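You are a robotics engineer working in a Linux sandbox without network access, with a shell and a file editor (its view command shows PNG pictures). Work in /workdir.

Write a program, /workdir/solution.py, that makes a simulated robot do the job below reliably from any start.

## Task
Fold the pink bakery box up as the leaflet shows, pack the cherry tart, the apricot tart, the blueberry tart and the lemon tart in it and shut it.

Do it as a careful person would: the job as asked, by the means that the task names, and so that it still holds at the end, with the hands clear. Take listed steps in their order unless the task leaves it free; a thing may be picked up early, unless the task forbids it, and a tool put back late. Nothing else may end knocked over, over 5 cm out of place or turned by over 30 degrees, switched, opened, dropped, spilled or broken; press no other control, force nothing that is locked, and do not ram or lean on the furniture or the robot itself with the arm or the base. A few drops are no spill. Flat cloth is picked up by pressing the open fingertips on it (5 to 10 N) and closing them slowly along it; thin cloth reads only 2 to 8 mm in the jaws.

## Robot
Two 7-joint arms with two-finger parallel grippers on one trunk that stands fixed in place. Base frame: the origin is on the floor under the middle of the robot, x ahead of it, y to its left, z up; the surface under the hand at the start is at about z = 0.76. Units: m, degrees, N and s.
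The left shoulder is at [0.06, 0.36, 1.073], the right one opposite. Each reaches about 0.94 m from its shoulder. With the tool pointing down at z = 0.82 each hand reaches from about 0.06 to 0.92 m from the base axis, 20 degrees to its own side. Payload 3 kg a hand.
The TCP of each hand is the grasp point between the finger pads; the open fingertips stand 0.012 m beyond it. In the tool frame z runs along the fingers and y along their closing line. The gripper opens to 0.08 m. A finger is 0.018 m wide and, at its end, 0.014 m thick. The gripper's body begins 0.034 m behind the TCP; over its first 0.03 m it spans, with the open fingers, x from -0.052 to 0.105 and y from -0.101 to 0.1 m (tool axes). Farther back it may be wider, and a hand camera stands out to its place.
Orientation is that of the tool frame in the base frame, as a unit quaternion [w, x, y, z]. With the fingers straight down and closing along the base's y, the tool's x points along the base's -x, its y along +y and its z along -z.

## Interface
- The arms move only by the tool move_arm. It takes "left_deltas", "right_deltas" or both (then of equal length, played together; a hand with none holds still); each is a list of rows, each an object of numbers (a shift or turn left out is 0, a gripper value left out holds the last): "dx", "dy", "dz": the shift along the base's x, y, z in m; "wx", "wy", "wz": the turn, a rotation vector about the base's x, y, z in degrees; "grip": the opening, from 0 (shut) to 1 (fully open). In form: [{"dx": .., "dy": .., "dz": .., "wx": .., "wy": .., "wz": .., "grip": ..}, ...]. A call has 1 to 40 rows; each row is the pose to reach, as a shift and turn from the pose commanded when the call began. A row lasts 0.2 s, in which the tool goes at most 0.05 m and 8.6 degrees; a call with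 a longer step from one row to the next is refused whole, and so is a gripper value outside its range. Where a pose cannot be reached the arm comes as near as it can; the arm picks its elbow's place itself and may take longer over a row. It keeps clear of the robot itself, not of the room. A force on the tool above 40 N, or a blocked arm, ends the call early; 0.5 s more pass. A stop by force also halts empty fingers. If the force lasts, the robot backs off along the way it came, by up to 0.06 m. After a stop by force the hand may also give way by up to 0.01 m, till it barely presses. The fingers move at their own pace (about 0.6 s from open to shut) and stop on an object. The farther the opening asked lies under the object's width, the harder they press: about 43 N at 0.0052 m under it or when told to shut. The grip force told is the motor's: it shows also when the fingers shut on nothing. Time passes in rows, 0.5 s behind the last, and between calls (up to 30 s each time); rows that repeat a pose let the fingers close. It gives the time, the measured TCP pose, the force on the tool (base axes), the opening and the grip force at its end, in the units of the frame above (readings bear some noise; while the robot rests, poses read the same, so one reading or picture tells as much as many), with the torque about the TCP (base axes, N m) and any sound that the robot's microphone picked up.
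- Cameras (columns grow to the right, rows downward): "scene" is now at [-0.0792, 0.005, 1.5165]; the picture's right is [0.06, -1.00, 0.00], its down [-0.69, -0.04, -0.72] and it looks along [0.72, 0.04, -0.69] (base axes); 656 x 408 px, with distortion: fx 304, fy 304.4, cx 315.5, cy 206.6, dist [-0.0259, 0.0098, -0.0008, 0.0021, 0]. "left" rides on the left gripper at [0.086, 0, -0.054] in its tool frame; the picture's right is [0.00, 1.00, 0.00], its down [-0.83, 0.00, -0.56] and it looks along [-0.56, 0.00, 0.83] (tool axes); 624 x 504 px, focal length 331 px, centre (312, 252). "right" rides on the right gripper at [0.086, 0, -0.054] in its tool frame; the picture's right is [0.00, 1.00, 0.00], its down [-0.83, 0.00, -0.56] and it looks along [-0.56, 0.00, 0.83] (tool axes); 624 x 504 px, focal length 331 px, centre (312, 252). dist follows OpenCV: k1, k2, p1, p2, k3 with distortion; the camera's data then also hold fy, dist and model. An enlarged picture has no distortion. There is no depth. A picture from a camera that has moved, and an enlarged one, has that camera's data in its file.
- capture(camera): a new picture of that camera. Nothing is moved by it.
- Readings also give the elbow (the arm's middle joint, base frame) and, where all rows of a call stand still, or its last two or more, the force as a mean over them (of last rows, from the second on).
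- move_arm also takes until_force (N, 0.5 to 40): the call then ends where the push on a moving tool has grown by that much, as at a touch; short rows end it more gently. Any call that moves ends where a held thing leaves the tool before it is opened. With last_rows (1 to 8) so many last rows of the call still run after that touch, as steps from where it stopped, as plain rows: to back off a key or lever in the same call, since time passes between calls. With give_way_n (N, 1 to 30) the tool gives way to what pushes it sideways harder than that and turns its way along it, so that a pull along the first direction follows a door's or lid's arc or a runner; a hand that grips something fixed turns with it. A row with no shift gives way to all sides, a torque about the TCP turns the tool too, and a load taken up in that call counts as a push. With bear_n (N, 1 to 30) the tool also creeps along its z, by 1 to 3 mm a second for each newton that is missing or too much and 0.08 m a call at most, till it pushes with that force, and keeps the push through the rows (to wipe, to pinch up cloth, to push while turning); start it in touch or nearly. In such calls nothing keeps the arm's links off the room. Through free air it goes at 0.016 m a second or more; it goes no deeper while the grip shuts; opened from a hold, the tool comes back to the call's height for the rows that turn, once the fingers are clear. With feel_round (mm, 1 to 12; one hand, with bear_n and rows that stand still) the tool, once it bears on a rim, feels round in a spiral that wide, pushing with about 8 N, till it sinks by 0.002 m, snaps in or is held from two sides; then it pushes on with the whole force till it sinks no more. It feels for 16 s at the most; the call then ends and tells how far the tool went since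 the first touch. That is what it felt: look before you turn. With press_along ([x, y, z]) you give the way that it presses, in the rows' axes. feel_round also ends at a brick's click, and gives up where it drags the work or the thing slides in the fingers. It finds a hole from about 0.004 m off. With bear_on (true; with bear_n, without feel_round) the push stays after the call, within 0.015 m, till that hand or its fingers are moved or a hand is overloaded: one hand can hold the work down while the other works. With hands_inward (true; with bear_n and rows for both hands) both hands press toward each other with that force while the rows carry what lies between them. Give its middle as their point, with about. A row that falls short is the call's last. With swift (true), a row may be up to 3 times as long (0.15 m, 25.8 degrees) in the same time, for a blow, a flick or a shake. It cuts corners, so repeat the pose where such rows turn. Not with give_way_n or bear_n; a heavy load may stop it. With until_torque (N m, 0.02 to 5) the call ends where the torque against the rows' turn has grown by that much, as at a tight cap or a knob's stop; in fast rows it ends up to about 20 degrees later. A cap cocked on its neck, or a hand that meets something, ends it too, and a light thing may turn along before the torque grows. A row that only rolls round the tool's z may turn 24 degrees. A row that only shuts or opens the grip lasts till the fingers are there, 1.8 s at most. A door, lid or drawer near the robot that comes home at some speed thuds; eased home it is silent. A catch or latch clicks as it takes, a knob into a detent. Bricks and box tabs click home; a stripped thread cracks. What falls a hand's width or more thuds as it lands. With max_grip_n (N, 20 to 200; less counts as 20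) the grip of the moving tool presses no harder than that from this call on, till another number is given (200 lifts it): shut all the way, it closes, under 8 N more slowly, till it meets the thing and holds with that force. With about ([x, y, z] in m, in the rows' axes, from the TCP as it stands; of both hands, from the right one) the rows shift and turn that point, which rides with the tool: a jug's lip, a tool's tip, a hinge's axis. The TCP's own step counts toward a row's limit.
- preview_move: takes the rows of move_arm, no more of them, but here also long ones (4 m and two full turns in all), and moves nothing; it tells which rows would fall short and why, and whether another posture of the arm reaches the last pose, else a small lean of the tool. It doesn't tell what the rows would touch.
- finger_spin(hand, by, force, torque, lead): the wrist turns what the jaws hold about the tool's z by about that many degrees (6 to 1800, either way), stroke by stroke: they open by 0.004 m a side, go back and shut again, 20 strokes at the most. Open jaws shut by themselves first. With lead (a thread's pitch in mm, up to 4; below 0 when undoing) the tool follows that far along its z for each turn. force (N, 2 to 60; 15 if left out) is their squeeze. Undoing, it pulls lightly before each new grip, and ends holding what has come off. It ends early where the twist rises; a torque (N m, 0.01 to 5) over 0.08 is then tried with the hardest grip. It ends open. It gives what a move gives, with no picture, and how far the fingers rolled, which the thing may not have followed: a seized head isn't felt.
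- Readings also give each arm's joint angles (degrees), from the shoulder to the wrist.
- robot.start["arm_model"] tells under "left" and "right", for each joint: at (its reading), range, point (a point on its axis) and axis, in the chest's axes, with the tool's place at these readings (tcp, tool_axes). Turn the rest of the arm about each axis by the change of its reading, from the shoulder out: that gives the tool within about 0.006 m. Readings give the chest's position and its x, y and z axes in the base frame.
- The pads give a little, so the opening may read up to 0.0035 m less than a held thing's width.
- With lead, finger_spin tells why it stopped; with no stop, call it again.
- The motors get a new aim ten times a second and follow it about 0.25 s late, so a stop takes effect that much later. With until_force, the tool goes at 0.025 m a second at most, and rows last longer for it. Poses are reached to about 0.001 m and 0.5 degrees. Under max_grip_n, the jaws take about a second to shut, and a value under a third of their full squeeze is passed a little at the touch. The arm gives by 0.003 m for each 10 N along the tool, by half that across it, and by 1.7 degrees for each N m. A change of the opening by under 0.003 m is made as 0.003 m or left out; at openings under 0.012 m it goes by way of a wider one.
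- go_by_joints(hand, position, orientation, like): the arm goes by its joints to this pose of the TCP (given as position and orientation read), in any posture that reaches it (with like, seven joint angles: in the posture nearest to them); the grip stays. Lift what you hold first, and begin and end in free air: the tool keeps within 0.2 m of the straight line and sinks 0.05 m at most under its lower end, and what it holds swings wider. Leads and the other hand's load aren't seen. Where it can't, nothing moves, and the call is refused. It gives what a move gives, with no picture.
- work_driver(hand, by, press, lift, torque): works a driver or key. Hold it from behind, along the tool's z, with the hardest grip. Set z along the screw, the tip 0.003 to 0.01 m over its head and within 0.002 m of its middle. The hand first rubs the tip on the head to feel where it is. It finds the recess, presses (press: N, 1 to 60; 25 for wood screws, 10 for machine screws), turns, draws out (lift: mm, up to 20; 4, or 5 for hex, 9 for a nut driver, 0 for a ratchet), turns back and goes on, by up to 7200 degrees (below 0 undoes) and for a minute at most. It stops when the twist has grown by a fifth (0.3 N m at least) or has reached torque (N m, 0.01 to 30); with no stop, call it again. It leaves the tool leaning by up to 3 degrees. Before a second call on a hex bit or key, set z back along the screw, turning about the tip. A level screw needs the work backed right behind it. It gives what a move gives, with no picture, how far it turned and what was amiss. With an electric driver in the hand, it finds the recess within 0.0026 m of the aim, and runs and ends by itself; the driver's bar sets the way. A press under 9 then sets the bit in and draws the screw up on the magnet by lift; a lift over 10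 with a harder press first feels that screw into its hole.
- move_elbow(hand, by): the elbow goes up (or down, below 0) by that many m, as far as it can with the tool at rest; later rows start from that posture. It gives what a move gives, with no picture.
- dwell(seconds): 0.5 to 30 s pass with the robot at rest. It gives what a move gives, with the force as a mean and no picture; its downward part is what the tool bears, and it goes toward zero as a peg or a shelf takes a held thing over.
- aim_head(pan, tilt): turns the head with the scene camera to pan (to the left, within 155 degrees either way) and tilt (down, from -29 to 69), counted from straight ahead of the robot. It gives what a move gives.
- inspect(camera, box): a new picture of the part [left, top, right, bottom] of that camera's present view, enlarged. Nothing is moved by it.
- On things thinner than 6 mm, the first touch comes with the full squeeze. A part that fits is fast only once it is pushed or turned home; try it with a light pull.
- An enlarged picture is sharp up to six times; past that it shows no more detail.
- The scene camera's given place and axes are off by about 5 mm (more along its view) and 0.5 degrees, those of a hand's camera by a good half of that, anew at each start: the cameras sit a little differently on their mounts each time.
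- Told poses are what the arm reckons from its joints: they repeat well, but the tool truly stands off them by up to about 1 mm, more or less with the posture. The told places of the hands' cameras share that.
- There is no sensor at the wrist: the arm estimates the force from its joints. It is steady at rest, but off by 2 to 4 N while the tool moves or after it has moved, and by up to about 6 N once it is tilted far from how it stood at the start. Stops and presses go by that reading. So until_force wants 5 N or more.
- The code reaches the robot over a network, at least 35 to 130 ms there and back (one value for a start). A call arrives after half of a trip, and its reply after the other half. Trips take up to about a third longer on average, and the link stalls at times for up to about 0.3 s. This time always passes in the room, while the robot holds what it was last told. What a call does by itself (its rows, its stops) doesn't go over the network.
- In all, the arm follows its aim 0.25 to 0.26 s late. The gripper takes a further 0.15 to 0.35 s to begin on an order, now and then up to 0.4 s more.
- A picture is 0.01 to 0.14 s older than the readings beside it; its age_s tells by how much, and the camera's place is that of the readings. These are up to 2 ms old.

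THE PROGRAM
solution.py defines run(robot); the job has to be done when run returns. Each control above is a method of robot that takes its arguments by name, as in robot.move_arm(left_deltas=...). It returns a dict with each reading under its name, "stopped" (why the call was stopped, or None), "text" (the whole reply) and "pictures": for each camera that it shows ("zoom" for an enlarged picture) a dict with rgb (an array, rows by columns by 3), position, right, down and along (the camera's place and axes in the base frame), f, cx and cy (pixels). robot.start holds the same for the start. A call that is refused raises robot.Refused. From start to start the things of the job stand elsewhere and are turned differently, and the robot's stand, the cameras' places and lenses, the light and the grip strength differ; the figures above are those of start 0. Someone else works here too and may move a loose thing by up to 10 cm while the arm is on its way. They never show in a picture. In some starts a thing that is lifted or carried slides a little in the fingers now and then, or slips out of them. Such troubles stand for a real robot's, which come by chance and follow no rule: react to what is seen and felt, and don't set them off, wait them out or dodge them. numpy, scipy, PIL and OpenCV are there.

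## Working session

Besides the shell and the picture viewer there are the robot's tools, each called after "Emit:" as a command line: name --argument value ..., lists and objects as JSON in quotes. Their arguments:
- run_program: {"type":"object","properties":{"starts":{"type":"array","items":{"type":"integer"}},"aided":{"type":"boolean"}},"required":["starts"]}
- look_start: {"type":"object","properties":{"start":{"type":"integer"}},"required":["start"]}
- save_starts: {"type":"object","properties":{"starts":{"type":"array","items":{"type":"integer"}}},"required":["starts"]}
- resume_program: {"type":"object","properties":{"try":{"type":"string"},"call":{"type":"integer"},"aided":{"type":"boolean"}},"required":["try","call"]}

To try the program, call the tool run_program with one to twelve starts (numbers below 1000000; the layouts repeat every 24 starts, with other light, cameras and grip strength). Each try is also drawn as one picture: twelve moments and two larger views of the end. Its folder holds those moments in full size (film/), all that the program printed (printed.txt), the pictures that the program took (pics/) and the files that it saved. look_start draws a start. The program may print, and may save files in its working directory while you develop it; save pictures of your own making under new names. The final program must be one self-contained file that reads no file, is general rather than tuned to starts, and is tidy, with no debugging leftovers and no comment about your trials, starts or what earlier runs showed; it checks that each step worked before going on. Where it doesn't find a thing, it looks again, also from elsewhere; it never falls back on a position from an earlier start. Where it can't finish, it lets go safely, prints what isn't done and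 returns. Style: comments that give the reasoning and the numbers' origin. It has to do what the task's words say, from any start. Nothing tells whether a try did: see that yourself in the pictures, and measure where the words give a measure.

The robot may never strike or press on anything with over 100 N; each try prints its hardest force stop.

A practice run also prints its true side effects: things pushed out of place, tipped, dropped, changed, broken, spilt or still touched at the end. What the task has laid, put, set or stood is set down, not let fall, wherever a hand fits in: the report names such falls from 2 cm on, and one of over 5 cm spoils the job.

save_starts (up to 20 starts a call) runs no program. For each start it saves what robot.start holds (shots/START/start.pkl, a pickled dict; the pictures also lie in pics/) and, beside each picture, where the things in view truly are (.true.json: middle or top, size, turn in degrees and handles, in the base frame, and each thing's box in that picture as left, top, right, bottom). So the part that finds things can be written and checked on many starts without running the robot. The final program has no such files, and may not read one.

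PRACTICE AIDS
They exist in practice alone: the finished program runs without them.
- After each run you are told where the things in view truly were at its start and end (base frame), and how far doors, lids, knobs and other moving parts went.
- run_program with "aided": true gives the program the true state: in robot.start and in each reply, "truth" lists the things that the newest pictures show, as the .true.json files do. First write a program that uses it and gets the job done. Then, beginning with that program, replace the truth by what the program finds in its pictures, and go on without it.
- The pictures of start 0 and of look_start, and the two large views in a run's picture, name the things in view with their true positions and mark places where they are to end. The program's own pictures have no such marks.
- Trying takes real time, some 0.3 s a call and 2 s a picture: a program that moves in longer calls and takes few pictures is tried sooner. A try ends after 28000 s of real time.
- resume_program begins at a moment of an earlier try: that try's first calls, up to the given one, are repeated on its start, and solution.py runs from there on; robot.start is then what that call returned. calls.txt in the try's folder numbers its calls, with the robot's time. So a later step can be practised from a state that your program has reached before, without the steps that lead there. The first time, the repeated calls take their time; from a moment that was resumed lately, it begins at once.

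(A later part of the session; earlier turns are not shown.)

Emit:
run_program --starts '[1,3,7,12,19,22]' --aided true

```text
start 1: the program ran to its end; ended at 547 s after 279 calls; force stops 1, the hardest at 44 N; side effects: none; picture: runs/061_start1/film.png
truly, at the start (base frame, m): pink bakery box middle [0.744, -0.37, 0.761], turned 25.0 degrees; cherry tart middle [0.618, 0.205, 0.774], turned 23.0 degrees; pink bakery box inside top [0.743, -0.368, 0.763], turned 25.0 degrees; apricot tart middle [0.699, 0.239, 0.774], turned 46.0 degrees; blueberry tart middle [0.647, 0.139, 0.774], turned 69.0 degrees; lemon tart middle [0.728, 0.173, 0.774], turned 92.0 degrees; pink bakery box left back ear middle [0.595, -0.327, 0.761], turned to 0.0 degrees (shut 90.0, open 0.0); measure button middle [0.657, 0.347, 0.789], slid to -0.0 (shut 0.0, open 0.003); pink bakery box left lid wing middle [0.561, -0.231, 0.761], turned to 0.0 degrees (shut 90.0, open 0.0); pink bakery box back wall middle [0.7, -0.277, 0.761], turned to -0.0 degrees (shut 90.0, open 0.0); pink bakery box left side middle [0.638, -0.419, 0.761], turned to 0.0 degrees (shut 90.0, open 0.0); laser measure middle [0.675, 0.35, 0.773], turned 8.0 degrees; pink bakery box lid middle [0.659, -0.189, 0.761], turned to 0.0 degrees (shut 90.0, open 0.0); tin tart tray middle [0.673, 0.189, 0.766], turned 23.0 degrees; pink bakery box left front ear middle [0.681, -0.512, 0.761], turned to -0.0 degrees (shut 90.0, open 0.0); pink bakery box lid flap middle [0.62, -0.105, 0.761], turned to 0.0 degrees (shut 90.0, open 0.0)
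truly, at the end (base frame, m): pink bakery box middle [0.686, -0.318, 0.761], turned 2.0 degrees; cherry tart middle [0.618, 0.205, 0.774], turned 23.0 degrees; pink bakery box inside top [0.686, -0.317, 0.763], turned 2.0 degrees; apricot tart middle [0.699, 0.239, 0.774], turned 46.0 degrees; blueberry tart middle [0.647, 0.139, 0.774], turned 69.0 degrees; lemon tart middle [0.728, 0.173, 0.774], turned 92.0 degrees; pink bakery box inner wall middle [0.689, -0.42, 0.828], turned to 43.6 degrees (shut 90.0, open 0.0); tin tart tray middle [0.673, 0.189, 0.766], turned 23.0 degrees; pink bakery box left front ear middle [0.625, -0.395, 0.788], turned to 87.6 degrees (shut 90.0, open 0.0); pink bakery box wall top middle [0.689, -0.43, 0.803], turned to 25.0 degrees (shut 90.0, open 0.0); pink bakery box lid flap middle [0.676, -0.029, 0.789], turned to 0.4 degrees (shut 90.0, open 0.0); pink bakery box front wall middle [0.689, -0.412, 0.78], turned to 47.7 degrees (shut 90.0, open 0.0); pink bakery box left lid wing middle [0.573, -0.121, 0.778], turned to 1.4 degrees (shut 90.0, open 0.0); pink bakery box left side middle [0.594, -0.321, 0.787], turned to 88.5 degrees (shut 90.0, open 0.0); measure button middle [0.657, 0.347, 0.789], slid to -0.0 (shut 0.0, open 0.003); laser measure middle [0.675, 0.35, 0.773], turned 8.0 degrees
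truly, parts that move: pink bakery box left back ear turns from 90 (shut) to 0 (open) degrees: 0 at the start, -45.3 to 148 on the way, 86.3 at the end; measure button slides from 0 (shut) to 3 (open) mm: -0 at the start, -0 to -0 on the way, -0 at the end; pink bakery box left lid wing turns from 90 (shut) to 0 (open) degrees: 0 at the start, 0 to 1.6 on the way, 1.4 at the end; pink bakery box back wall turns from 90 (shut) to 0 (open) degrees: -0 at the start, -0.5 to 31 on the way, 7.9 at the end; pink bakery box left side turns from 90 (shut) to 0 (open) degrees: 0 at the start, 0 to 152.6 on the way, 88.5 at the end; pink bakery box lid turns from 90 (shut) to 0 (open) degrees: 0 at the start, -0.1 to 0 on the way, -0 at the end; pink bakery box left front ear turns from 90 (shut) to 0 (open) degrees: -0 at the start, -44.9 to 149.1 on the way, 87.6 at the end; pink bakery box lid flap turns from 90 (shut) to 0 (open) degrees: 0 at the start, 0 to 0.4 on the way, 0.4 at the end

start 3: the program ran to its end; ended at 562 s after 268 calls; force stops 3, the hardest at 44 N; side effects: none; picture: runs/061_start3/film.png
truly, at the start (base frame, m): pink bakery box middle [0.725, -0.224, 0.761], turned 4.0 degrees; cherry tart middle [0.744, 0.399, 0.774], turned -19.0 degrees; pink bakery box inside top [0.725, -0.223, 0.763], turned 4.0 degrees; apricot tart middle [0.827, 0.37, 0.774], turned 4.0 degrees; blueberry tart middle [0.72, 0.331, 0.774], turned 27.0 degrees; lemon tart middle [0.803, 0.302, 0.774], turned 50.0 degrees; pink bakery box left back ear middle [0.6, -0.132, 0.761], turned to 0.0 degrees (shut 90.0, open 0.0); pink bakery box back wall middle [0.717, -0.123, 0.761], turned to -0.0 degrees (shut 90.0, open 0.0); pink bakery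 box left side middle [0.608, -0.234, 0.761], turned to -0.0 degrees (shut 90.0, open 0.0); measure button middle [0.707, 0.497, 0.789], slid to -0.0 (shut 0.0, open 0.003); pink bakery box left lid wing middle [0.603, -0.031, 0.761], turned to 0.0 degrees (shut 90.0, open 0.0); pink bakery box lid middle [0.709, -0.026, 0.761], turned to 0.0 degrees (shut 90.0, open 0.0); laser measure middle [0.725, 0.5, 0.773], turned 8.0 degrees; tin tart tray middle [0.774, 0.35, 0.766], turned -19.0 degrees; pink bakery box right back ear middle [0.833, -0.114, 0.761], turned to 0.0 degrees (shut 90.0, open 0.0); pink bakery box left front ear middle [0.616, -0.336, 0.761], turned to -0.0 degrees (shut 90.0, open 0.0)
truly, at the end (base frame, m): pink bakery box middle [0.72, -0.3, 0.762], turned 1.0 degrees; cherry tart middle [0.744, 0.399, 0.774], turned -19.0 degrees; pink bakery box inside top [0.72, -0.298, 0.763], turned 1.0 degrees; apricot tart middle [0.827, 0.37, 0.774], turned 4.0 degrees; blueberry tart middle [0.72, 0.331, 0.774], turned 27.0 degrees; lemon tart middle [0.803, 0.302, 0.774], turned 50.0 degrees; pink bakery box left front ear middle [0.658, -0.375, 0.787], turned to 87.5 degrees (shut 90.0, open 0.0); pink bakery box inner wall middle [0.721, -0.39, 0.817], turned to 48.6 degrees (shut 90.0, open 0.0); pink bakery box wall top middle [0.721, -0.412, 0.801], turned to 55.4 degrees (shut 90.0, open 0.0); pink bakery box front wall middle [0.721, -0.395, 0.78], turned to 44.6 degrees (shut 90.0, open 0.0); pink bakery box left side middle [0.628, -0.301, 0.787], turned to 89.7 degrees (shut 90.0, open 0.0); pink bakery box lid flap middle [0.715, -0.008, 0.762], turned to 0.0 degrees (shut 90.0, open 0.0); pink bakery box left lid wing middle [0.61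, -0.099, 0.762], turned to 1.0 degrees (shut 90.0, open 0.0); yellow t-shirt middle [0.752, -0.779, 0.798], its own corners (two of the hem, then the upper outer ends) [[0.69, -0.778, 0.767], [0.745, -0.772, 0.766], [0.784, -0.873, 0.766], [0.709, -0.707, 0.766]], the middle of its top edge [0.84, -0.798, 0.767], 20% lying open; pink bakery box right front ear middle [0.783, -0.374, 0.788], turned to 87.3 degrees (shut 90.0, open 0.0); shallow wicker basket middle [0.75, -0.782, 0.79], turned -90.0 degrees
truly, parts that move: pink bakery box left back ear turns from 90 (shut) to 0 (open) degrees: 0 at the start, -43.5 to 147.8 on the way, 86.8 at the end; pink bakery box back wall turns from 90 (shut) to 0 (open) degrees: -0 at the start, -0.5 to 2.7 on the way, -0 at the end; pink bakery box left side turns from 90 (shut) to 0 (open) degrees: -0 at the start, -2 to 152.1 on the way, 89.7 at the end; measure button slides from 0 (shut) to 3 (open) mm: -0 at the start, -0 to -0 on the way, -0 at the end; pink bakery box left lid wing turns from 90 (shut) to 0 (open) degrees: 0 at the start, 0 to 1 on the way, 1 at the end; pink bakery box lid turns from 90 (shut) to 0 (open) degrees: 0 at the start, 0 to 0.1 on the way, -0 at the end; pink bakery box right back ear turns from 90 (shut) to 0 (open) degrees: 0 at the start, -30.6 to 148.2 on the way, 87 at the end; pink bakery box left front ear turns from 90 (shut) to 0 (open) degrees: -0 at the start, -43.1 to 148.9 on the way, 87.5 at the end

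start 7: the program ran to its end; ended at 582 s after 288 calls; force stops 1, the hardest at 41 N; side effects: bakery box front is still touched; bakery box roll is still touched; bakery box inner is still touched; picture: runs/061_start7/film.png
truly, at the start (base frame, m): pink bakery box middle [0.735, -0.255, 0.761], turned -163.0 degrees; cherry tart middle [0.833, 0.321, 0.774], turned -98.0 degrees; pink bakery box inside top [0.735, -0.257, 0.763], turned -163.0 degrees; apricot tart middle [0.821, 0.234, 0.774], turned -75.0 degrees; blueberry tart middle [0.762, 0.331, 0.774], turned -52.0 degrees; lemon tart middle [0.749, 0.244, 0.774], turned -29.0 degrees; pink bakery box right front ear middle [0.592, -0.192, 0.761], turned to -0.0 degrees (shut 90.0, open 0.0); pink bakery box right side middle [0.623, -0.29, 0.761], turned to -0.0 degrees (shut 90.0, open 0.0); pink bakery box front wall middle [0.704, -0.158, 0.761], turned to -0.0 degrees (shut 90.0, open 0.0); pink bakery box wall top middle [0.696, -0.13, 0.761], turned to -0.0 degrees (shut 90.0, open 0.0); pink bakery box right back ear middle [0.653, -0.387, 0.761], turned to 0.0 degrees (shut 90.0, open 0.0); pink bakery box inner wall middle [0.687, -0.103, 0.761], turned to -0.0 degrees (shut 90.0, open 0.0); tin tart tray middle [0.791, 0.283, 0.766], turned -98.0 degrees; pink bakery box back wall middle [0.765, -0.353, 0.761], turned to -0.0 degrees (shut 90.0, open 0.0); measure button middle [0.707, 0.497, 0.789], slid to -0.0 (shut 0.0, open 0.003); pink bakery box right lid wing middle [0.693, -0.48, 0.761], turned to 0.0 degrees (shut 90.0, open 0.0)
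truly, at the end (base frame, m): pink bakery box middle [0.482, -0.542, 0.903], turned 60.0 degrees; cherry tart middle [0.833, 0.321, 0.774], turned -98.0 degrees; pink bakery box inside top [0.48, -0.541, 0.902], turned 60.0 degrees; apricot tart middle [0.821, 0.234, 0.774], turned -75.0 degrees; blueberry tart middle [0.762, 0.331, 0.774], turned -52.0 degrees; lemon tart middle [0.749, 0.244, 0.774], turned -29.0 degrees; pink bakery box wall top middle [0.515, -0.565, 1.025], turned to 10.2 degrees (shut 90.0, open 0.0); pink bakery box inner wall middle [0.494, -0.553, 1.037], turned to 65.6 degrees (shut 90.0, open 0.0); pink bakery box front wall middle [0.514, -0.563, 0.996], turned to 22.5 degrees (shut 90.0, open 0.0); pink bakery box right front ear middle [0.523, -0.496, 0.982], turned to 87.8 degrees (shut 90.0, open 0.0); pink bakery box left front ear middle [0.457, -0.604, 0.981], turned to 88.3 degrees (shut 90.0, open 0.0); pink bakery box right side middle [0.509, -0.452, 0.917], turned to 89.5 degrees (shut 90.0, open 0.0); pink bakery box left side middle [0.415, -0.612, 0.913], turned to 84.6 degrees (shut 90.0, open 0.0); pink bakery box right back ear middle [0.465, -0.458, 0.85], turned to 86.2 degrees (shut 90.0, open 0.0); pink bakery box left back ear middle [0.398, -0.568, 0.848], turned to 85.9 degrees (shut 90.0, open 0.0); pink bakery box back wall middle [0.438, -0.515, 0.815], turned to 10.0 degrees (shut 90.0, open 0.0)
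truly, parts that move: pink bakery box right front ear turns from 90 (shut) to 0 (open) degrees: -0 at the start, -38.6 to 148.7 on the way, 87.8 at the end; pink bakery box right side turns from 90 (shut) to 0 (open) degrees: -0 at the start, -0.2 to 150.9 on the way, 89.5 at the end; pink bakery box front wall turns from 90 (shut) to 0 (open) degrees: -0 at the start, -0 to 90.5 on the way, 22.5 at the end; pink bakery box wall top turns from 90 (shut) to 0 (open) degrees: -0 at the start, -0.2 to 98.1 on the way, 10.2 at the end; pink bakery box right back ear turns from 90 (shut) to 0 (open) degrees: 0 at the start, -39 to 148.3 on the way, 86.2 at the end; pink bakery box inner wall turns from 90 (shut) to 0 (open) degrees: -0 at the start, -0.3 to 86.7 on the way, 65.6 at the end; pink bakery box back wall turns from 90 (shut) to 0 (open) degrees: -0 at the start, -0.3 to 32.2 on the way, 10 at the end; measure button slides from 0 (shut) to 3 (open) mm: -0 at the start, -0 to -0 on the way, -0 at the end

start 12: the program ran to its end; ended at 564 s after 285 calls; force stops 1, the hardest at 46 N; side effects: none; picture: runs/061_start12/film.png
truly, at the start (base frame, m): pink bakery box middle [0.689, -0.357, 0.761], turned -23.0 degrees; cherry tart middle [0.782, 0.143, 0.774], turned 156.0 degrees; pink bakery box inside top [0.689, -0.355, 0.763], turned -23.0 degrees; apricot tart middle [0.702, 0.18, 0.774], turned 179.0 degrees; blueberry tart middle [0.812, 0.209, 0.774], turned -158.0 degrees; lemon tart middle [0.732, 0.245, 0.774], turned -135.0 degrees; pink bakery box left side middle [0.581, -0.311, 0.761], turned to -0.0 degrees (shut 90.0, open 0.0); pink bakery box left front ear middle [0.541, -0.405, 0.761], turned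 to -0.0 degrees (shut 90.0, open 0.0); pink bakery box left back ear middle [0.621, -0.217, 0.761], turned to 0.0 degrees (shut 90.0, open 0.0); pink bakery box left lid wing middle [0.67, -0.129, 0.761], turned to 0.0 degrees (shut 90.0, open 0.0); pink bakery box front wall middle [0.648, -0.451, 0.761], turned to -0.0 degrees (shut 90.0, open 0.0); pink bakery box back wall middle [0.729, -0.263, 0.761], turned to -0.0 degrees (shut 90.0, open 0.0); pink bakery box wall top middle [0.637, -0.477, 0.761], turned to -0.0 degrees (shut 90.0, open 0.0); pink bakery box inner wall middle [0.626, -0.503, 0.761], turned to -0.0 degrees (shut 90.0, open 0.0); pink bakery box lid middle [0.767, -0.173, 0.761], turned to 0.0 degrees (shut 90.0, open 0.0); yellow legal pad middle [0.732, 0.595, 0.763], turned 8.0 degrees
truly, at the end (base frame, m): pink bakery box middle [0.678, -0.269, 0.762], turned 2.0 degrees; cherry tart middle [0.782, 0.143, 0.774], turned 156.0 degrees; pink bakery box inside top [0.678, -0.267, 0.763], turned 2.0 degrees; apricot tart middle [0.702, 0.18, 0.774], turned 179.0 degrees; blueberry tart middle [0.812, 0.209, 0.774], turned -158.0 degrees; lemon tart middle [0.732, 0.245, 0.774], turned -135.0 degrees; pink bakery box inner wall middle [0.682, -0.361, 0.821], turned to 39.5 degrees (shut 90.0, open 0.0); pink bakery box left front ear middle [0.618, -0.345, 0.787], turned to 88.5 degrees (shut 90.0, open 0.0); pink bakery box wall top middle [0.682, -0.381, 0.801], turned to 55.1 degrees (shut 90.0, open 0.0); measure button middle [0.657, 0.347, 0.789], slid to -0.0 (shut 0.0, open 0.003); pink bakery box front wall middle [0.682, -0.363, 0.78], turned to 45.0 degrees (shut 90.0, open 0.0); pink bakery box lid flap middle [0.666, 0.023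, 0.762], turned to 0.0 degrees (shut 90.0, open 0.0); laser measure middle [0.675, 0.35, 0.773], turned 8.0 degrees; pink bakery box left side middle [0.586, -0.273, 0.787], turned to 89.5 degrees (shut 90.0, open 0.0); pink bakery box left lid wing middle [0.563, -0.071, 0.762], turned to 0.7 degrees (shut 90.0, open 0.0); tin tart tray middle [0.757, 0.194, 0.766], turned 156.0 degrees
truly, parts that move: pink bakery box left side turns from 90 (shut) to 0 (open) degrees: -0 at the start, -0 to 153.1 on the way, 89.5 at the end; pink bakery box left front ear turns from 90 (shut) to 0 (open) degrees: -0 at the start, -46.8 to 150.7 on the way, 88.5 at the end; pink bakery box left back ear turns from 90 (shut) to 0 (open) degrees: 0 at the start, -47.1 to 146.9 on the way, 86.2 at the end; pink bakery box left lid wing turns from 90 (shut) to 0 (open) degrees: 0 at the start, 0 to 0.7 on the way, 0.7 at the end; pink bakery box front wall turns from 90 (shut) to 0 (open) degrees: -0 at the start, -0 to 90.5 on the way, 45 at the end; pink bakery box back wall turns from 90 (shut) to 0 (open) degrees: -0 at the start, -0.6 to 1.8 on the way, -0 at the end; pink bakery box wall top turns from 90 (shut) to 0 (open) degrees: -0 at the start, -0 to 98.3 on the way, 55.1 at the end; pink bakery box inner wall turns from 90 (shut) to 0 (open) degrees: -0 at the start, -0.7 to 74.3 on the way, 39.5 at the end

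start 19: the program ran to its end; ended at 998 s after 489 calls; force stops 0; side effects: none; picture: runs/061_start19/film.png
truly, at the start (base frame, m): pink bakery box middle [0.768, -0.326, 0.761], turned 153.0 degrees; cherry tart middle [0.71, -0.052, 0.774], turned 90.0 degrees; pink bakery box inside top [0.767, -0.327, 0.763], turned 153.0 degrees; apricot tart middle [0.71, 0.036, 0.774], turned 113.0 degrees; blueberry tart middle [0.782, -0.052, 0.774], turned 136.0 degrees; lemon tart middle [0.782, 0.036, 0.774], turned 159.0 degrees; measure button middle [0.657, 0.297, 0.789], slid to -0.0 (shut 0.0, open 0.003); tin tart tray middle [0.746, -0.008, 0.766], turned 90.0 degrees; laser measure middle [0.675, 0.3, 0.773], turned 8.0 degrees; pink bakery box right back ear middle [0.618, -0.364, 0.761], turned to 0.0 degrees (shut 90.0, open 0.0); glass water bottle middle [0.985, 0.215, 0.912], turned 20.0 degrees; pink bakery box right lid wing middle [0.582, -0.459, 0.761], turned to 0.0 degrees (shut 90.0, open 0.0); pink bakery box right side middle [0.663, -0.273, 0.761], turned to 0.0 degrees (shut 90.0, open 0.0); pink bakery box right front ear middle [0.709, -0.182, 0.761], turned to -0.0 degrees (shut 90.0, open 0.0); pink bakery box inner wall middle [0.839, -0.183, 0.761], turned to -0.0 degrees (shut 90.0, open 0.0); pink bakery box back wall middle [0.722, -0.417, 0.761], turned to -0.0 degrees (shut 90.0, open 0.0)
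truly, at the end (base frame, m): pink bakery box middle [0.642, -0.199, 0.761], turned -179.0 degrees; cherry tart middle [0.678, -0.231, 0.773], turned 126.0 degrees; pink bakery box inside top [0.642, -0.201, 0.763], turned -179.0 degrees; apricot tart middle [0.609, -0.17, 0.773], turned 79.0 degrees; blueberry tart middle [0.679, -0.168, 0.773], turned 122.0 degrees; lemon tart middle [0.609, -0.234, 0.773], turned 144.0 degrees; pink bakery box right back ear middle [0.58, -0.273, 0.787], turned to 89.5 degrees (shut 90.0, open 0.0); laser measure middle [0.675, 0.3, 0.773], turned 8.0 degrees; pink bakery box back wall middle [0.643, -0.277, 0.787], turned to 87.5 degrees (shut 90.0, open 0.0); pink bakery box right lid wing middle [0.556, -0.204, 0.793], turned to 93.8 degrees (shut 90.0, open 0.0); pink bakery box right side middle [0.55, -0.2, 0.787], turned to 90.0 degrees (shut 90.0, open 0.0); pink bakery box lid middle [0.642, -0.206, 0.813], turned to 92.2 degrees (shut 90.0, open 0.0); pink bakery box left back ear middle [0.706, -0.272, 0.787], turned to 89.4 degrees (shut 90.0, open 0.0); pink bakery box left lid wing middle [0.727, -0.202, 0.793], turned to 94.7 degrees (shut 90.0, open 0.0); pink bakery box wall top middle [0.641, -0.126, 0.813], turned to 88.8 degrees (shut 90.0, open 0.0); tin tart tray middle [0.728, 0.023, 0.766], turned 74.0 degrees
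truly, parts that move: measure button slides from 0 (shut) to 3 (open) mm: -0 at the start, -0 to -0 on the way, -0 at the end; pink bakery box right back ear turns from 90 (shut) to 0 (open) degrees: 0 at the start, -48.1 to 147.7 on the way, 89.5 at the end; pink bakery box right lid wing turns from 90 (shut) to 0 (open) degrees: 0 at the start, 0 to 162 on the way, 93.8 at the end; pink bakery box right side turns from 90 (shut) to 0 (open) degrees: 0 at the start, 0 to 153.4 on the way, 90 at the end; pink bakery box right front ear turns from 90 (shut) to 0 (open) degrees: -0 at the start, -47.7 to 149.5 on the way, 89.6 at the end; pink bakery box inner wall turns from 90 (shut) to 0 (open) degrees: -0 at the start, -0.4 to 111 on the way, 90.4 at the end; pink bakery box back wall turns from 90 (shut) to 0 (open) degrees: -0 at the start, -0.4 to 90.5 on the way, 87.5 at the end; pink bakery box lid turns from 90 (shut) to 0 (open) degrees: 0 at the start, -0.9 to 92.2 on the way, 92.2 at the end

start 22: the program ran to its end; ended at 524 s after 255 calls; force stops 3, the hardest at 46 N; side effects: none; picture: runs/061_start22/film.png
truly, at the start (base frame, m): pink bakery box middle [0.715, -0.387, 0.761], turned 19.0 degrees; cherry tart middle [0.711, 0.047, 0.774], turned 106.0 degrees; pink bakery box inside top [0.715, -0.385, 0.763], turned 19.0 degrees; apricot tart middle [0.687, 0.131, 0.774], turned 129.0 degrees; blueberry tart middle [0.78, 0.067, 0.774], turned 152.0 degrees; lemon tart middle [0.756, 0.152, 0.774], turned 175.0 degrees; pink bakery box left back ear middle [0.572, -0.328, 0.761], turned to 0.0 degrees (shut 90.0, open 0.0); pink bakery box left lid wing middle [0.549, -0.229, 0.761], turned to 0.0 degrees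 (shut 90.0, open 0.0); tin tart tray middle [0.733, 0.099, 0.766], turned 106.0 degrees; measure button middle [0.657, 0.297, 0.789], slid to -0.0 (shut 0.0, open 0.003); pink bakery box left side middle [0.604, -0.424, 0.761], turned to 0.0 degrees (shut 90.0, open 0.0); laser measure middle [0.675, 0.3, 0.773], turned 8.0 degrees; pink bakery box lid flap middle [0.621, -0.11, 0.761], turned to 0.0 degrees (shut 90.0, open 0.0); pink bakery box back wall middle [0.682, -0.29, 0.761], turned to -0.0 degrees (shut 90.0, open 0.0); pink bakery box lid middle [0.651, -0.198, 0.761], turned to -0.0 degrees (shut 90.0, open 0.0); pink bakery box left front ear middle [0.638, -0.521, 0.761], turned to -0.0 degrees (shut 90.0, open 0.0)
truly, at the end (base frame, m): pink bakery box middle [0.685, -0.34, 0.762], turned 3.0 degrees; cherry tart middle [0.711, 0.047, 0.774], turned 106.0 degrees; pink bakery box inside top [0.685, -0.339, 0.763], turned 3.0 degrees; apricot tart middle [0.687, 0.131, 0.774], turned 129.0 degrees; blueberry tart middle [0.78, 0.067, 0.774], turned 152.0 degrees; lemon tart middle [0.756, 0.152, 0.774], turned 175.0 degrees; pink bakery box left front ear middle [0.626, -0.418, 0.787], turned to 87.5 degrees (shut 90.0, open 0.0); pink bakery box wall top middle [0.69, -0.447, 0.805], turned to 54.7 degrees (shut 90.0, open 0.0); pink bakery box inner wall middle [0.689, -0.424, 0.819], turned to 48.0 degrees (shut 90.0, open 0.0); measure button middle [0.657, 0.297, 0.789], slid to -0.0 (shut 0.0, open 0.003); pink bakery box front wall middle [0.689, -0.433, 0.782], turned to 51.9 degrees (shut 90.0, open 0.0); tin tart tray middle [0.733, 0.099, 0.766], turned 106.0 degrees; pink bakery box lid flap middle [0.672, -0.049, 0.762], turned to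 0.1 degrees (shut 90.0, open 0.0); pink bakery box left side middle [0.594, -0.345, 0.787], turned to 89.7 degrees (shut 90.0, open 0.0); laser measure middle [0.675, 0.3, 0.773], turned 8.0 degrees; pink bakery box left lid wing middle [0.57, -0.143, 0.762], turned to 0.9 degrees (shut 90.0, open 0.0)
truly, parts that move: pink bakery box left back ear turns from 90 (shut) to 0 (open) degrees: 0 at the start, -50.5 to 147.9 on the way, 86.9 at the end; pink bakery box left lid wing turns from 90 (shut) to 0 (open) degrees: 0 at the start, 0 to 0.9 on the way, 0.9 at the end; measure button slides from 0 (shut) to 3 (open) mm: -0 at the start, -0 to -0 on the way, -0 at the end; pink bakery box left side turns from 90 (shut) to 0 (open) degrees: 0 at the start, 0 to 154 on the way, 89.7 at the end; pink bakery box lid flap turns from 90 (shut) to 0 (open) degrees: 0 at the start, 0 to 0.4 on the way, 0.1 at the end; pink bakery box back wall turns from 90 (shut) to 0 (open) degrees: -0 at the start, -0.5 to 1.8 on the way, -0.1 at the end; pink bakery box lid turns from 90 (shut) to 0 (open) degrees: -0 at the start, -0.2 to 0.1 on the way, -0 at the end; pink bakery box left front ear turns from 90 (shut) to 0 (open) degrees: -0 at the start, -50.1 to 149 on the way, 87.5 at the end
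```

```bash
cd /workdir; for s in 1 3 7 12 22; do echo "#### $s"; sed -n '/== roll/,$p' runs/061_start$s/log.txt | cut -c1-170 | head -16; done; echo; echo '#### 19'; cut -c1-150 runs/061_start19/log.txt | grep -v edge | grep -v "left the tool"
```

```text
#### 1
== roll the front wall in call 146 t 336
 look 148 (0.678 -0.326 -0.8) s0.88 err -0.5 -1.2 0.2 tilt 0 
 look 154 (0.678 -0.327 -0.8) s0.89 err -0.4 -1.2 0.2 tilt 0 
  edge -3.8 159
 look 167 (0.679 -0.326 -0.9) s0.94 err -0.0 -0.6 0.1 tilt 0 *front=-0/0 inner=10
  edge -1.7 172
  >> 177 r tuck_front<fold_front<_a ['stopped in row 5 (right hand): the held thing left the tool; the commanded pose is now the measured one']
Trying to roll the front wall in: the inner wall did not close up.
 look 195 (0.679 -0.327 -1.0) s0.98 err -0.4 -1.3 0.0 tilt 0 *front=50/51 inner=102/101
 look 197 (0.679 -0.327 -1.0) s0.99 err -0.4 -1.5 0.0 tilt 0 
 look 203 (0.680 -0.328 -0.8) s0.99 err 0.1 -0.6 0.2 tilt 0 
Trying to roll the front wall in: the inner wall did not close up.
 look 227 (0.682 -0.327 -0.3) s0.88 err -0.3 -1.0 -0.3 tilt 0 *front=49/50 inner=80/78
 look 229 (0.682 -0.327 -0.3) s0.90 err -0.3 -1.0 -0.3 tilt 0 
 look 235 (0.683 -0.328 -0.5) s0.94 err -0.3 -1.6 -0.5 tilt 0 
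  >> 241 r tuck_front<fold_front<_a ['stopped in row 2 (right hand): the force on the tool passed its limit at 44 N (the readings are from after the stop); the commande']
#### 3
== roll the front wall in call 144 t 340
 look 146 (0.719 -0.294 0.4) s0.88 err 1.6 -0.1 0.4 tilt 0 
 look 152 (0.721 -0.294 0.4) s0.89 err 1.5 -0.0 0.4 tilt 0 
  edge -0.6 158
 look 166 (0.723 -0.293 0.3) s0.91 err 2.0 1.0 0.3 tilt 0 *front=-1/0 inner=10
  edge -0.9 171
  >> 176 r tuck_front<fold_front<_a ['stopped in row 5 (right hand): the held thing left the tool; the commanded pose is now the measured one']
Trying to roll the front wall in: the inner wall did not close up.
 look 194 (0.724 -0.294 0.5) s0.82 err 1.6 0.6 -0.5 tilt 0 *front=54/51 inner=43/104
 look 196 (0.724 -0.294 0.5) s0.83 err 1.8 0.7 -0.5 tilt 0 inner=43/104
 look 202 (0.727 -0.294 0.8) s0.81 err 1.9 0.7 -0.2 tilt 0 inner=43/104
  >> 208 r tuck_front<fold_front<_a ['stopped in row 3 (right hand): the force on the tool passed its limit at 43 N (the readings are from after the stop); the commande']
Trying to roll the front wall in: stopped in row 3 (right hand): the force on the tool passed its limit at 43 N (the readings are from after the stop).
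 look 215 (0.729 -0.294 1.2) s0.78 err 1.7 -0.5 0.2 tilt 0 *front=55/51 inner=53/102
 look 217 (0.729 -0.293 1.2) s0.80 err 2.2 -0.4 0.2 tilt 0 front=55/51 inner=53/102
 look 223 (0.732 -0.293 1.7) s0.79 err 2.5 -0.1 -0.3 tilt 0 front=55/51 inner=54/102
#### 7
== roll the front wall in call 154 t 362
 look 156 (0.713 -0.307 0.1) s0.84 err 0.4 -1.5 0.1 tilt 0 
 look 162 (0.715 -0.309 0.2) s0.86 err 0.4 -1.6 0.2 tilt 0 
  edge -1.6 168
 look 176 (0.717 -0.307 0.2) s0.85 err 1.1 -0.3 0.2 tilt 0 *front=1/0 inner=11
  edge -2.4 181
Trying to roll the front wall in: the inner wall did not close up.
 look 204 (0.717 -0.307 0.5) s0.94 err 0.3 -1.3 -0.5 tilt 0 *front=52/52 inner=95/95
 look 206 (0.717 -0.308 0.5) s0.96 err 0.5 -1.6 -0.5 tilt 0 
 look 212 (0.719 -0.308 0.6) s0.97 err 0.8 -0.8 -0.4 tilt 0 
Trying to roll the front wall in: the inner wall did not close up.
 look 236 (0.723 -0.306 1.2) s0.96 err 0.7 -1.4 0.2 tilt 0 *front=52/52 inner=85/83
 look 238 (0.723 -0.307 1.2) s0.95 err 1.0 -1.6 0.2 tilt 0 
 look 244 (0.725 -0.306 1.2) s0.94 err 1.1 -1.4 0.2 tilt 0 
  >> 250 r tuck_front<fold_front<_a ['stopped in row 3 (right hand): the force on the tool passed its limit at 41 N (the readings are from after the stop); the commande']
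Trying to roll the front wall in: stopped in row 3 (right hand): the force on the tool passed its limit at 41 N (the readings are from after the stop).
#### 12
== roll the front wall in call 143 t 327
 look 145 (0.667 -0.275 0.2) s0.88 err 0.4 -2.8 0.2 tilt 0 
 look 151 (0.669 -0.275 0.2) s0.90 err 0.7 -2.4 0.2 tilt 0 
  edge -4.4 156
 look 164 (0.669 -0.274 0.2) s0.92 err 0.4 -1.5 0.2 tilt 0 *front=0/0 inner=2
  edge -2.2 169
Trying to roll the front wall in: the inner wall did not close up.
 look 183 (0.670 -0.275 0.2) s0.91 err 0.0 -2.5 0.2 tilt 0 *front=3/2 inner=2/3
 look 185 (0.670 -0.275 0.3) s0.93 err -0.2 -2.6 0.3 tilt 0 
 look 191 (0.670 -0.275 0.5) s0.92 err -0.1 -1.6 0.5 tilt 0 
  edge -3.3 197
 look 205 (0.671 -0.274 0.5) s0.91 err -0.0 -1.8 0.5 tilt 0 *front=3/0 inner=4
  edge -5.0 210
Trying to roll the front wall in: the inner wall did not close up.
 look 233 (0.672 -0.274 0.7) s0.99 err 0.7 -2.4 -0.3 tilt 0 *front=52/51 inner=94/94
 look 235 (0.672 -0.274 0.7) s0.98 err 0.8 -2.4 -0.3 tilt 0 
#### 22
== roll the front wall in call 143 t 331
 look 145 (0.673 -0.344 -0.5) s0.88 err -0.5 0.3 0.5 tilt 0 rfe=90/87
 look 151 (0.675 -0.344 -0.0) s0.91 err -0.3 0.0 -0.0 tilt 0 rfe=90/87
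  edge -1.1 157
 look 165 (0.676 -0.343 0.0) s0.87 err 0.0 0.3 0.0 tilt 0 *front=-0/0 inner=10 rfe=90/87
  edge -1.2 170
Trying to roll the front wall in: the inner wall did not close up.
 look 193 (0.677 -0.343 0.4) s0.84 err -0.4 -0.4 0.4 tilt 0 *front=55/52 inner=42/104 rfe=90/87
 look 195 (0.677 -0.344 0.5) s0.83 err -0.3 -0.6 0.5 tilt 0 inner=42/104 rfe=90/87
 look 201 (0.678 -0.344 1.0) s0.82 err -0.0 -0.9 -0.0 tilt 0 front=55/52 inner=42/104
  >> 207 r tuck_front<fold_front<_a ['stopped in row 2 (right hand): the force on the tool passed its limit at 42 N (the readings are from after the stop); the commande']
Trying to roll the front wall in: stopped in row 2 (right hand): the force on the tool passed its limit at 42 N (the readings are from after the stop).
 look 214 (0.680 -0.342 1.4) s0.85 err 0.6 -0.4 0.4 tilt 0 *front=53/47 inner=51/104 rfe=90/87
 look 216 (0.680 -0.342 1.3) s0.84 err 0.8 -0.4 0.3 tilt 0 front=53/47 inner=51/104 rfe=90/87
 look 222 (0.681 -0.342 1.9) s0.84 err 0.2 -0.3 -0.1 tilt 0 front=53/47 inner=51/104
  >> 228 r tuck_front<fold_front<_a ['stopped in row 3 (right hand): the force on the tool passed its limit at 44 N (the readings are from after the stop); the commande']

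#### 19
== find the blank and the tarts call 0 t 0
== lift the sides call 15 t 24
 look 17 (0.768 -0.326 153.7) s0.97 err 0.0 0.2 0.7 tilt 0 
 look 25 (0.636 -0.288 156.6) s0.97 err 0.0 -0.5 0.6 tilt 0 
 look 33 (0.627 -0.288 156.9) s0.98 err 0.7 0.1 -0.1 tilt 0 
 look 39 (0.628 -0.288 156.8) s0.98 err 0.9 -0.4 -0.2 tilt 0 
 look 55 (0.628 -0.288 156.5) s0.98 err 0.4 0.5 0.5 tilt 0 *ls=35/32
 look 72 (0.633 -0.289 158.0) s0.96 err 1.1 -0.3 -0.0 tilt 0 ls=35/32 *rs=31/31
== stand the sides up call 74 t 140
 look 80 (0.630 -0.288 157.6) s0.97 err 0.8 0.1 0.6 tilt 0 
 look 88 (0.636 -0.290 158.9) s0.98 err 0.8 -0.5 -0.1 tilt 0 *rs=91/90 *rfe=-17/-22 *rbe=-23/-23
 look 96 (0.634 -0.289 158.4) s0.97 err 0.6 -0.4 0.4 tilt 0 *ls=89/88 *lfe=-14/-14 *lbe=-14/-14 rfe=-17/-22
== fold the ears in call 98 t 206
 look 107 (0.575 -0.414 -66.6) s0.95 err 0.9 -1.3 0.4 tilt 0 
 look 115 (0.642 -0.411 0.3) s0.94 err 1.5 0.2 0.3 tilt 0 
 look 117 (0.641 -0.412 0.1) s0.97 err 0.6 -0.9 0.1 tilt 0 
 look 123 (0.641 -0.412 0.1) s0.96 err 1.2 -1.2 0.1 tilt 0 
 look 132 (0.644 -0.415 0.4) s0.93 err 0.8 -1.6 0.4 tilt 0 *rfe=90/88
 look 141 (0.643 -0.415 0.3) s0.89 err 0.4 -1.0 0.3 tilt 0 *lfe=89
 look 150 (0.644 -0.417 0.3) s0.89 err 0.3 -1.3 0.3 tilt 0 *lbe=86/86
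 look 159 (0.643 -0.418 0.3) s0.86 err 0.4 -1.3 0.3 tilt 0 *rbe=86/87
== roll the front wall in call 161 t 365
 look 169 (0.648 -0.379 10.3) s0.91 err 1.2 -0.5 0.3 tilt 0 
 look 177 (0.649 -0.383 9.9) s0.90 err 0.7 0.1 -0.1 tilt 0 
 look 179 (0.648 -0.384 10.0) s0.87 err 0.2 -0.8 -0.0 tilt 0 
 look 185 (0.650 -0.384 10.3) s0.89 err 0.2 -1.4 0.3 tilt 0 
 look 198 (0.651 -0.384 10.3) s0.88 err 0.8 -0.6 0.3 tilt 0 *front=1/0 inner=10
  >> 217 r press<latch_front<fold_front<_a ['heard: click, click']
 look 222 (0.651 -0.385 10.3) s0.96 err 0.1 -0.8 0.3 tilt 0 *front=89/89 inner=180/179
== fold the wings call 224 t 482
 look 232 (0.632 -0.435 -0.0) s0.91 err 0.6 0.1 -0.0 tilt 0 
 look 234 (0.632 -0.436 -0.0) s0.89 err 0.5 -0.6 -0.0 tilt 0 
 look 240 (0.633 -0.436 0.0) s0.92 err 1.7 -1.4 0.0 tilt 0 
 look 264 (0.631 -0.437 -0.4) s0.92 err 1.6 -1.4 0.6 tilt 0 *rlw=96/95
 look 288 (0.641 -0.436 0.4) s0.84 err 1.9 -1.3 0.4 tilt 0 *llw=102/95
== fold the flap call 290 t 618
 look 294 (0.639 -0.433 0.6) s0.84 err 3.6 1.3 0.6 tilt 0 
 look 302 (0.639 -0.433 0.7) s0.84 err 2.7 1.0 0.7 tilt 0 llw=102/95
 look 324 (0.641 -0.435 1.6) s0.83 err 2.4 0.4 0.6 tilt 1 *flap=33
 look 334 (0.642 -0.435 1.5) s0.83 err 1.8 0.8 0.5 tilt 0 *flap=69
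== raise the back wall call 335 t 701
 look 344 (0.639 -0.202 180.2) s0.94 err 1.2 0.3 0.2 tilt 0 
 look 350 (0.640 -0.202 180.7) s0.93 err -0.2 -0.1 0.7 tilt 0 
 look 359 (0.641 -0.201 181.1) s0.93 err 0.2 0.0 0.1 tilt 0 *back=13/15 lid=2
 look 371 (0.642 -0.200 181.0) s0.88 err -0.3 1.3 -0.0 tilt 0 *back=37 lid=10/5
== pack the cherry tart call 371 t 795
== pack the apricot tart call 390 t 830
== pack the blueberry tart call 409 t 863
== pack the lemon tart call 428 t 895
== shut the lid call 450 t 934
 look 452 (0.642 -0.200 180.8) s0.88 err 0.3 1.2 -0.2 tilt 0 *back=37/41 lid=10/5
 look 462 (0.642 -0.200 180.8) s0.92 err -0.4 0.6 -0.2 tilt 0 
 look 488 (0.643 -0.198 181.0) s0.98 err 0.5 1.0 -0.0 tilt 0 *back=85/88 lid=94/92 lbe=85/89
END t 998.4 calls 489
```

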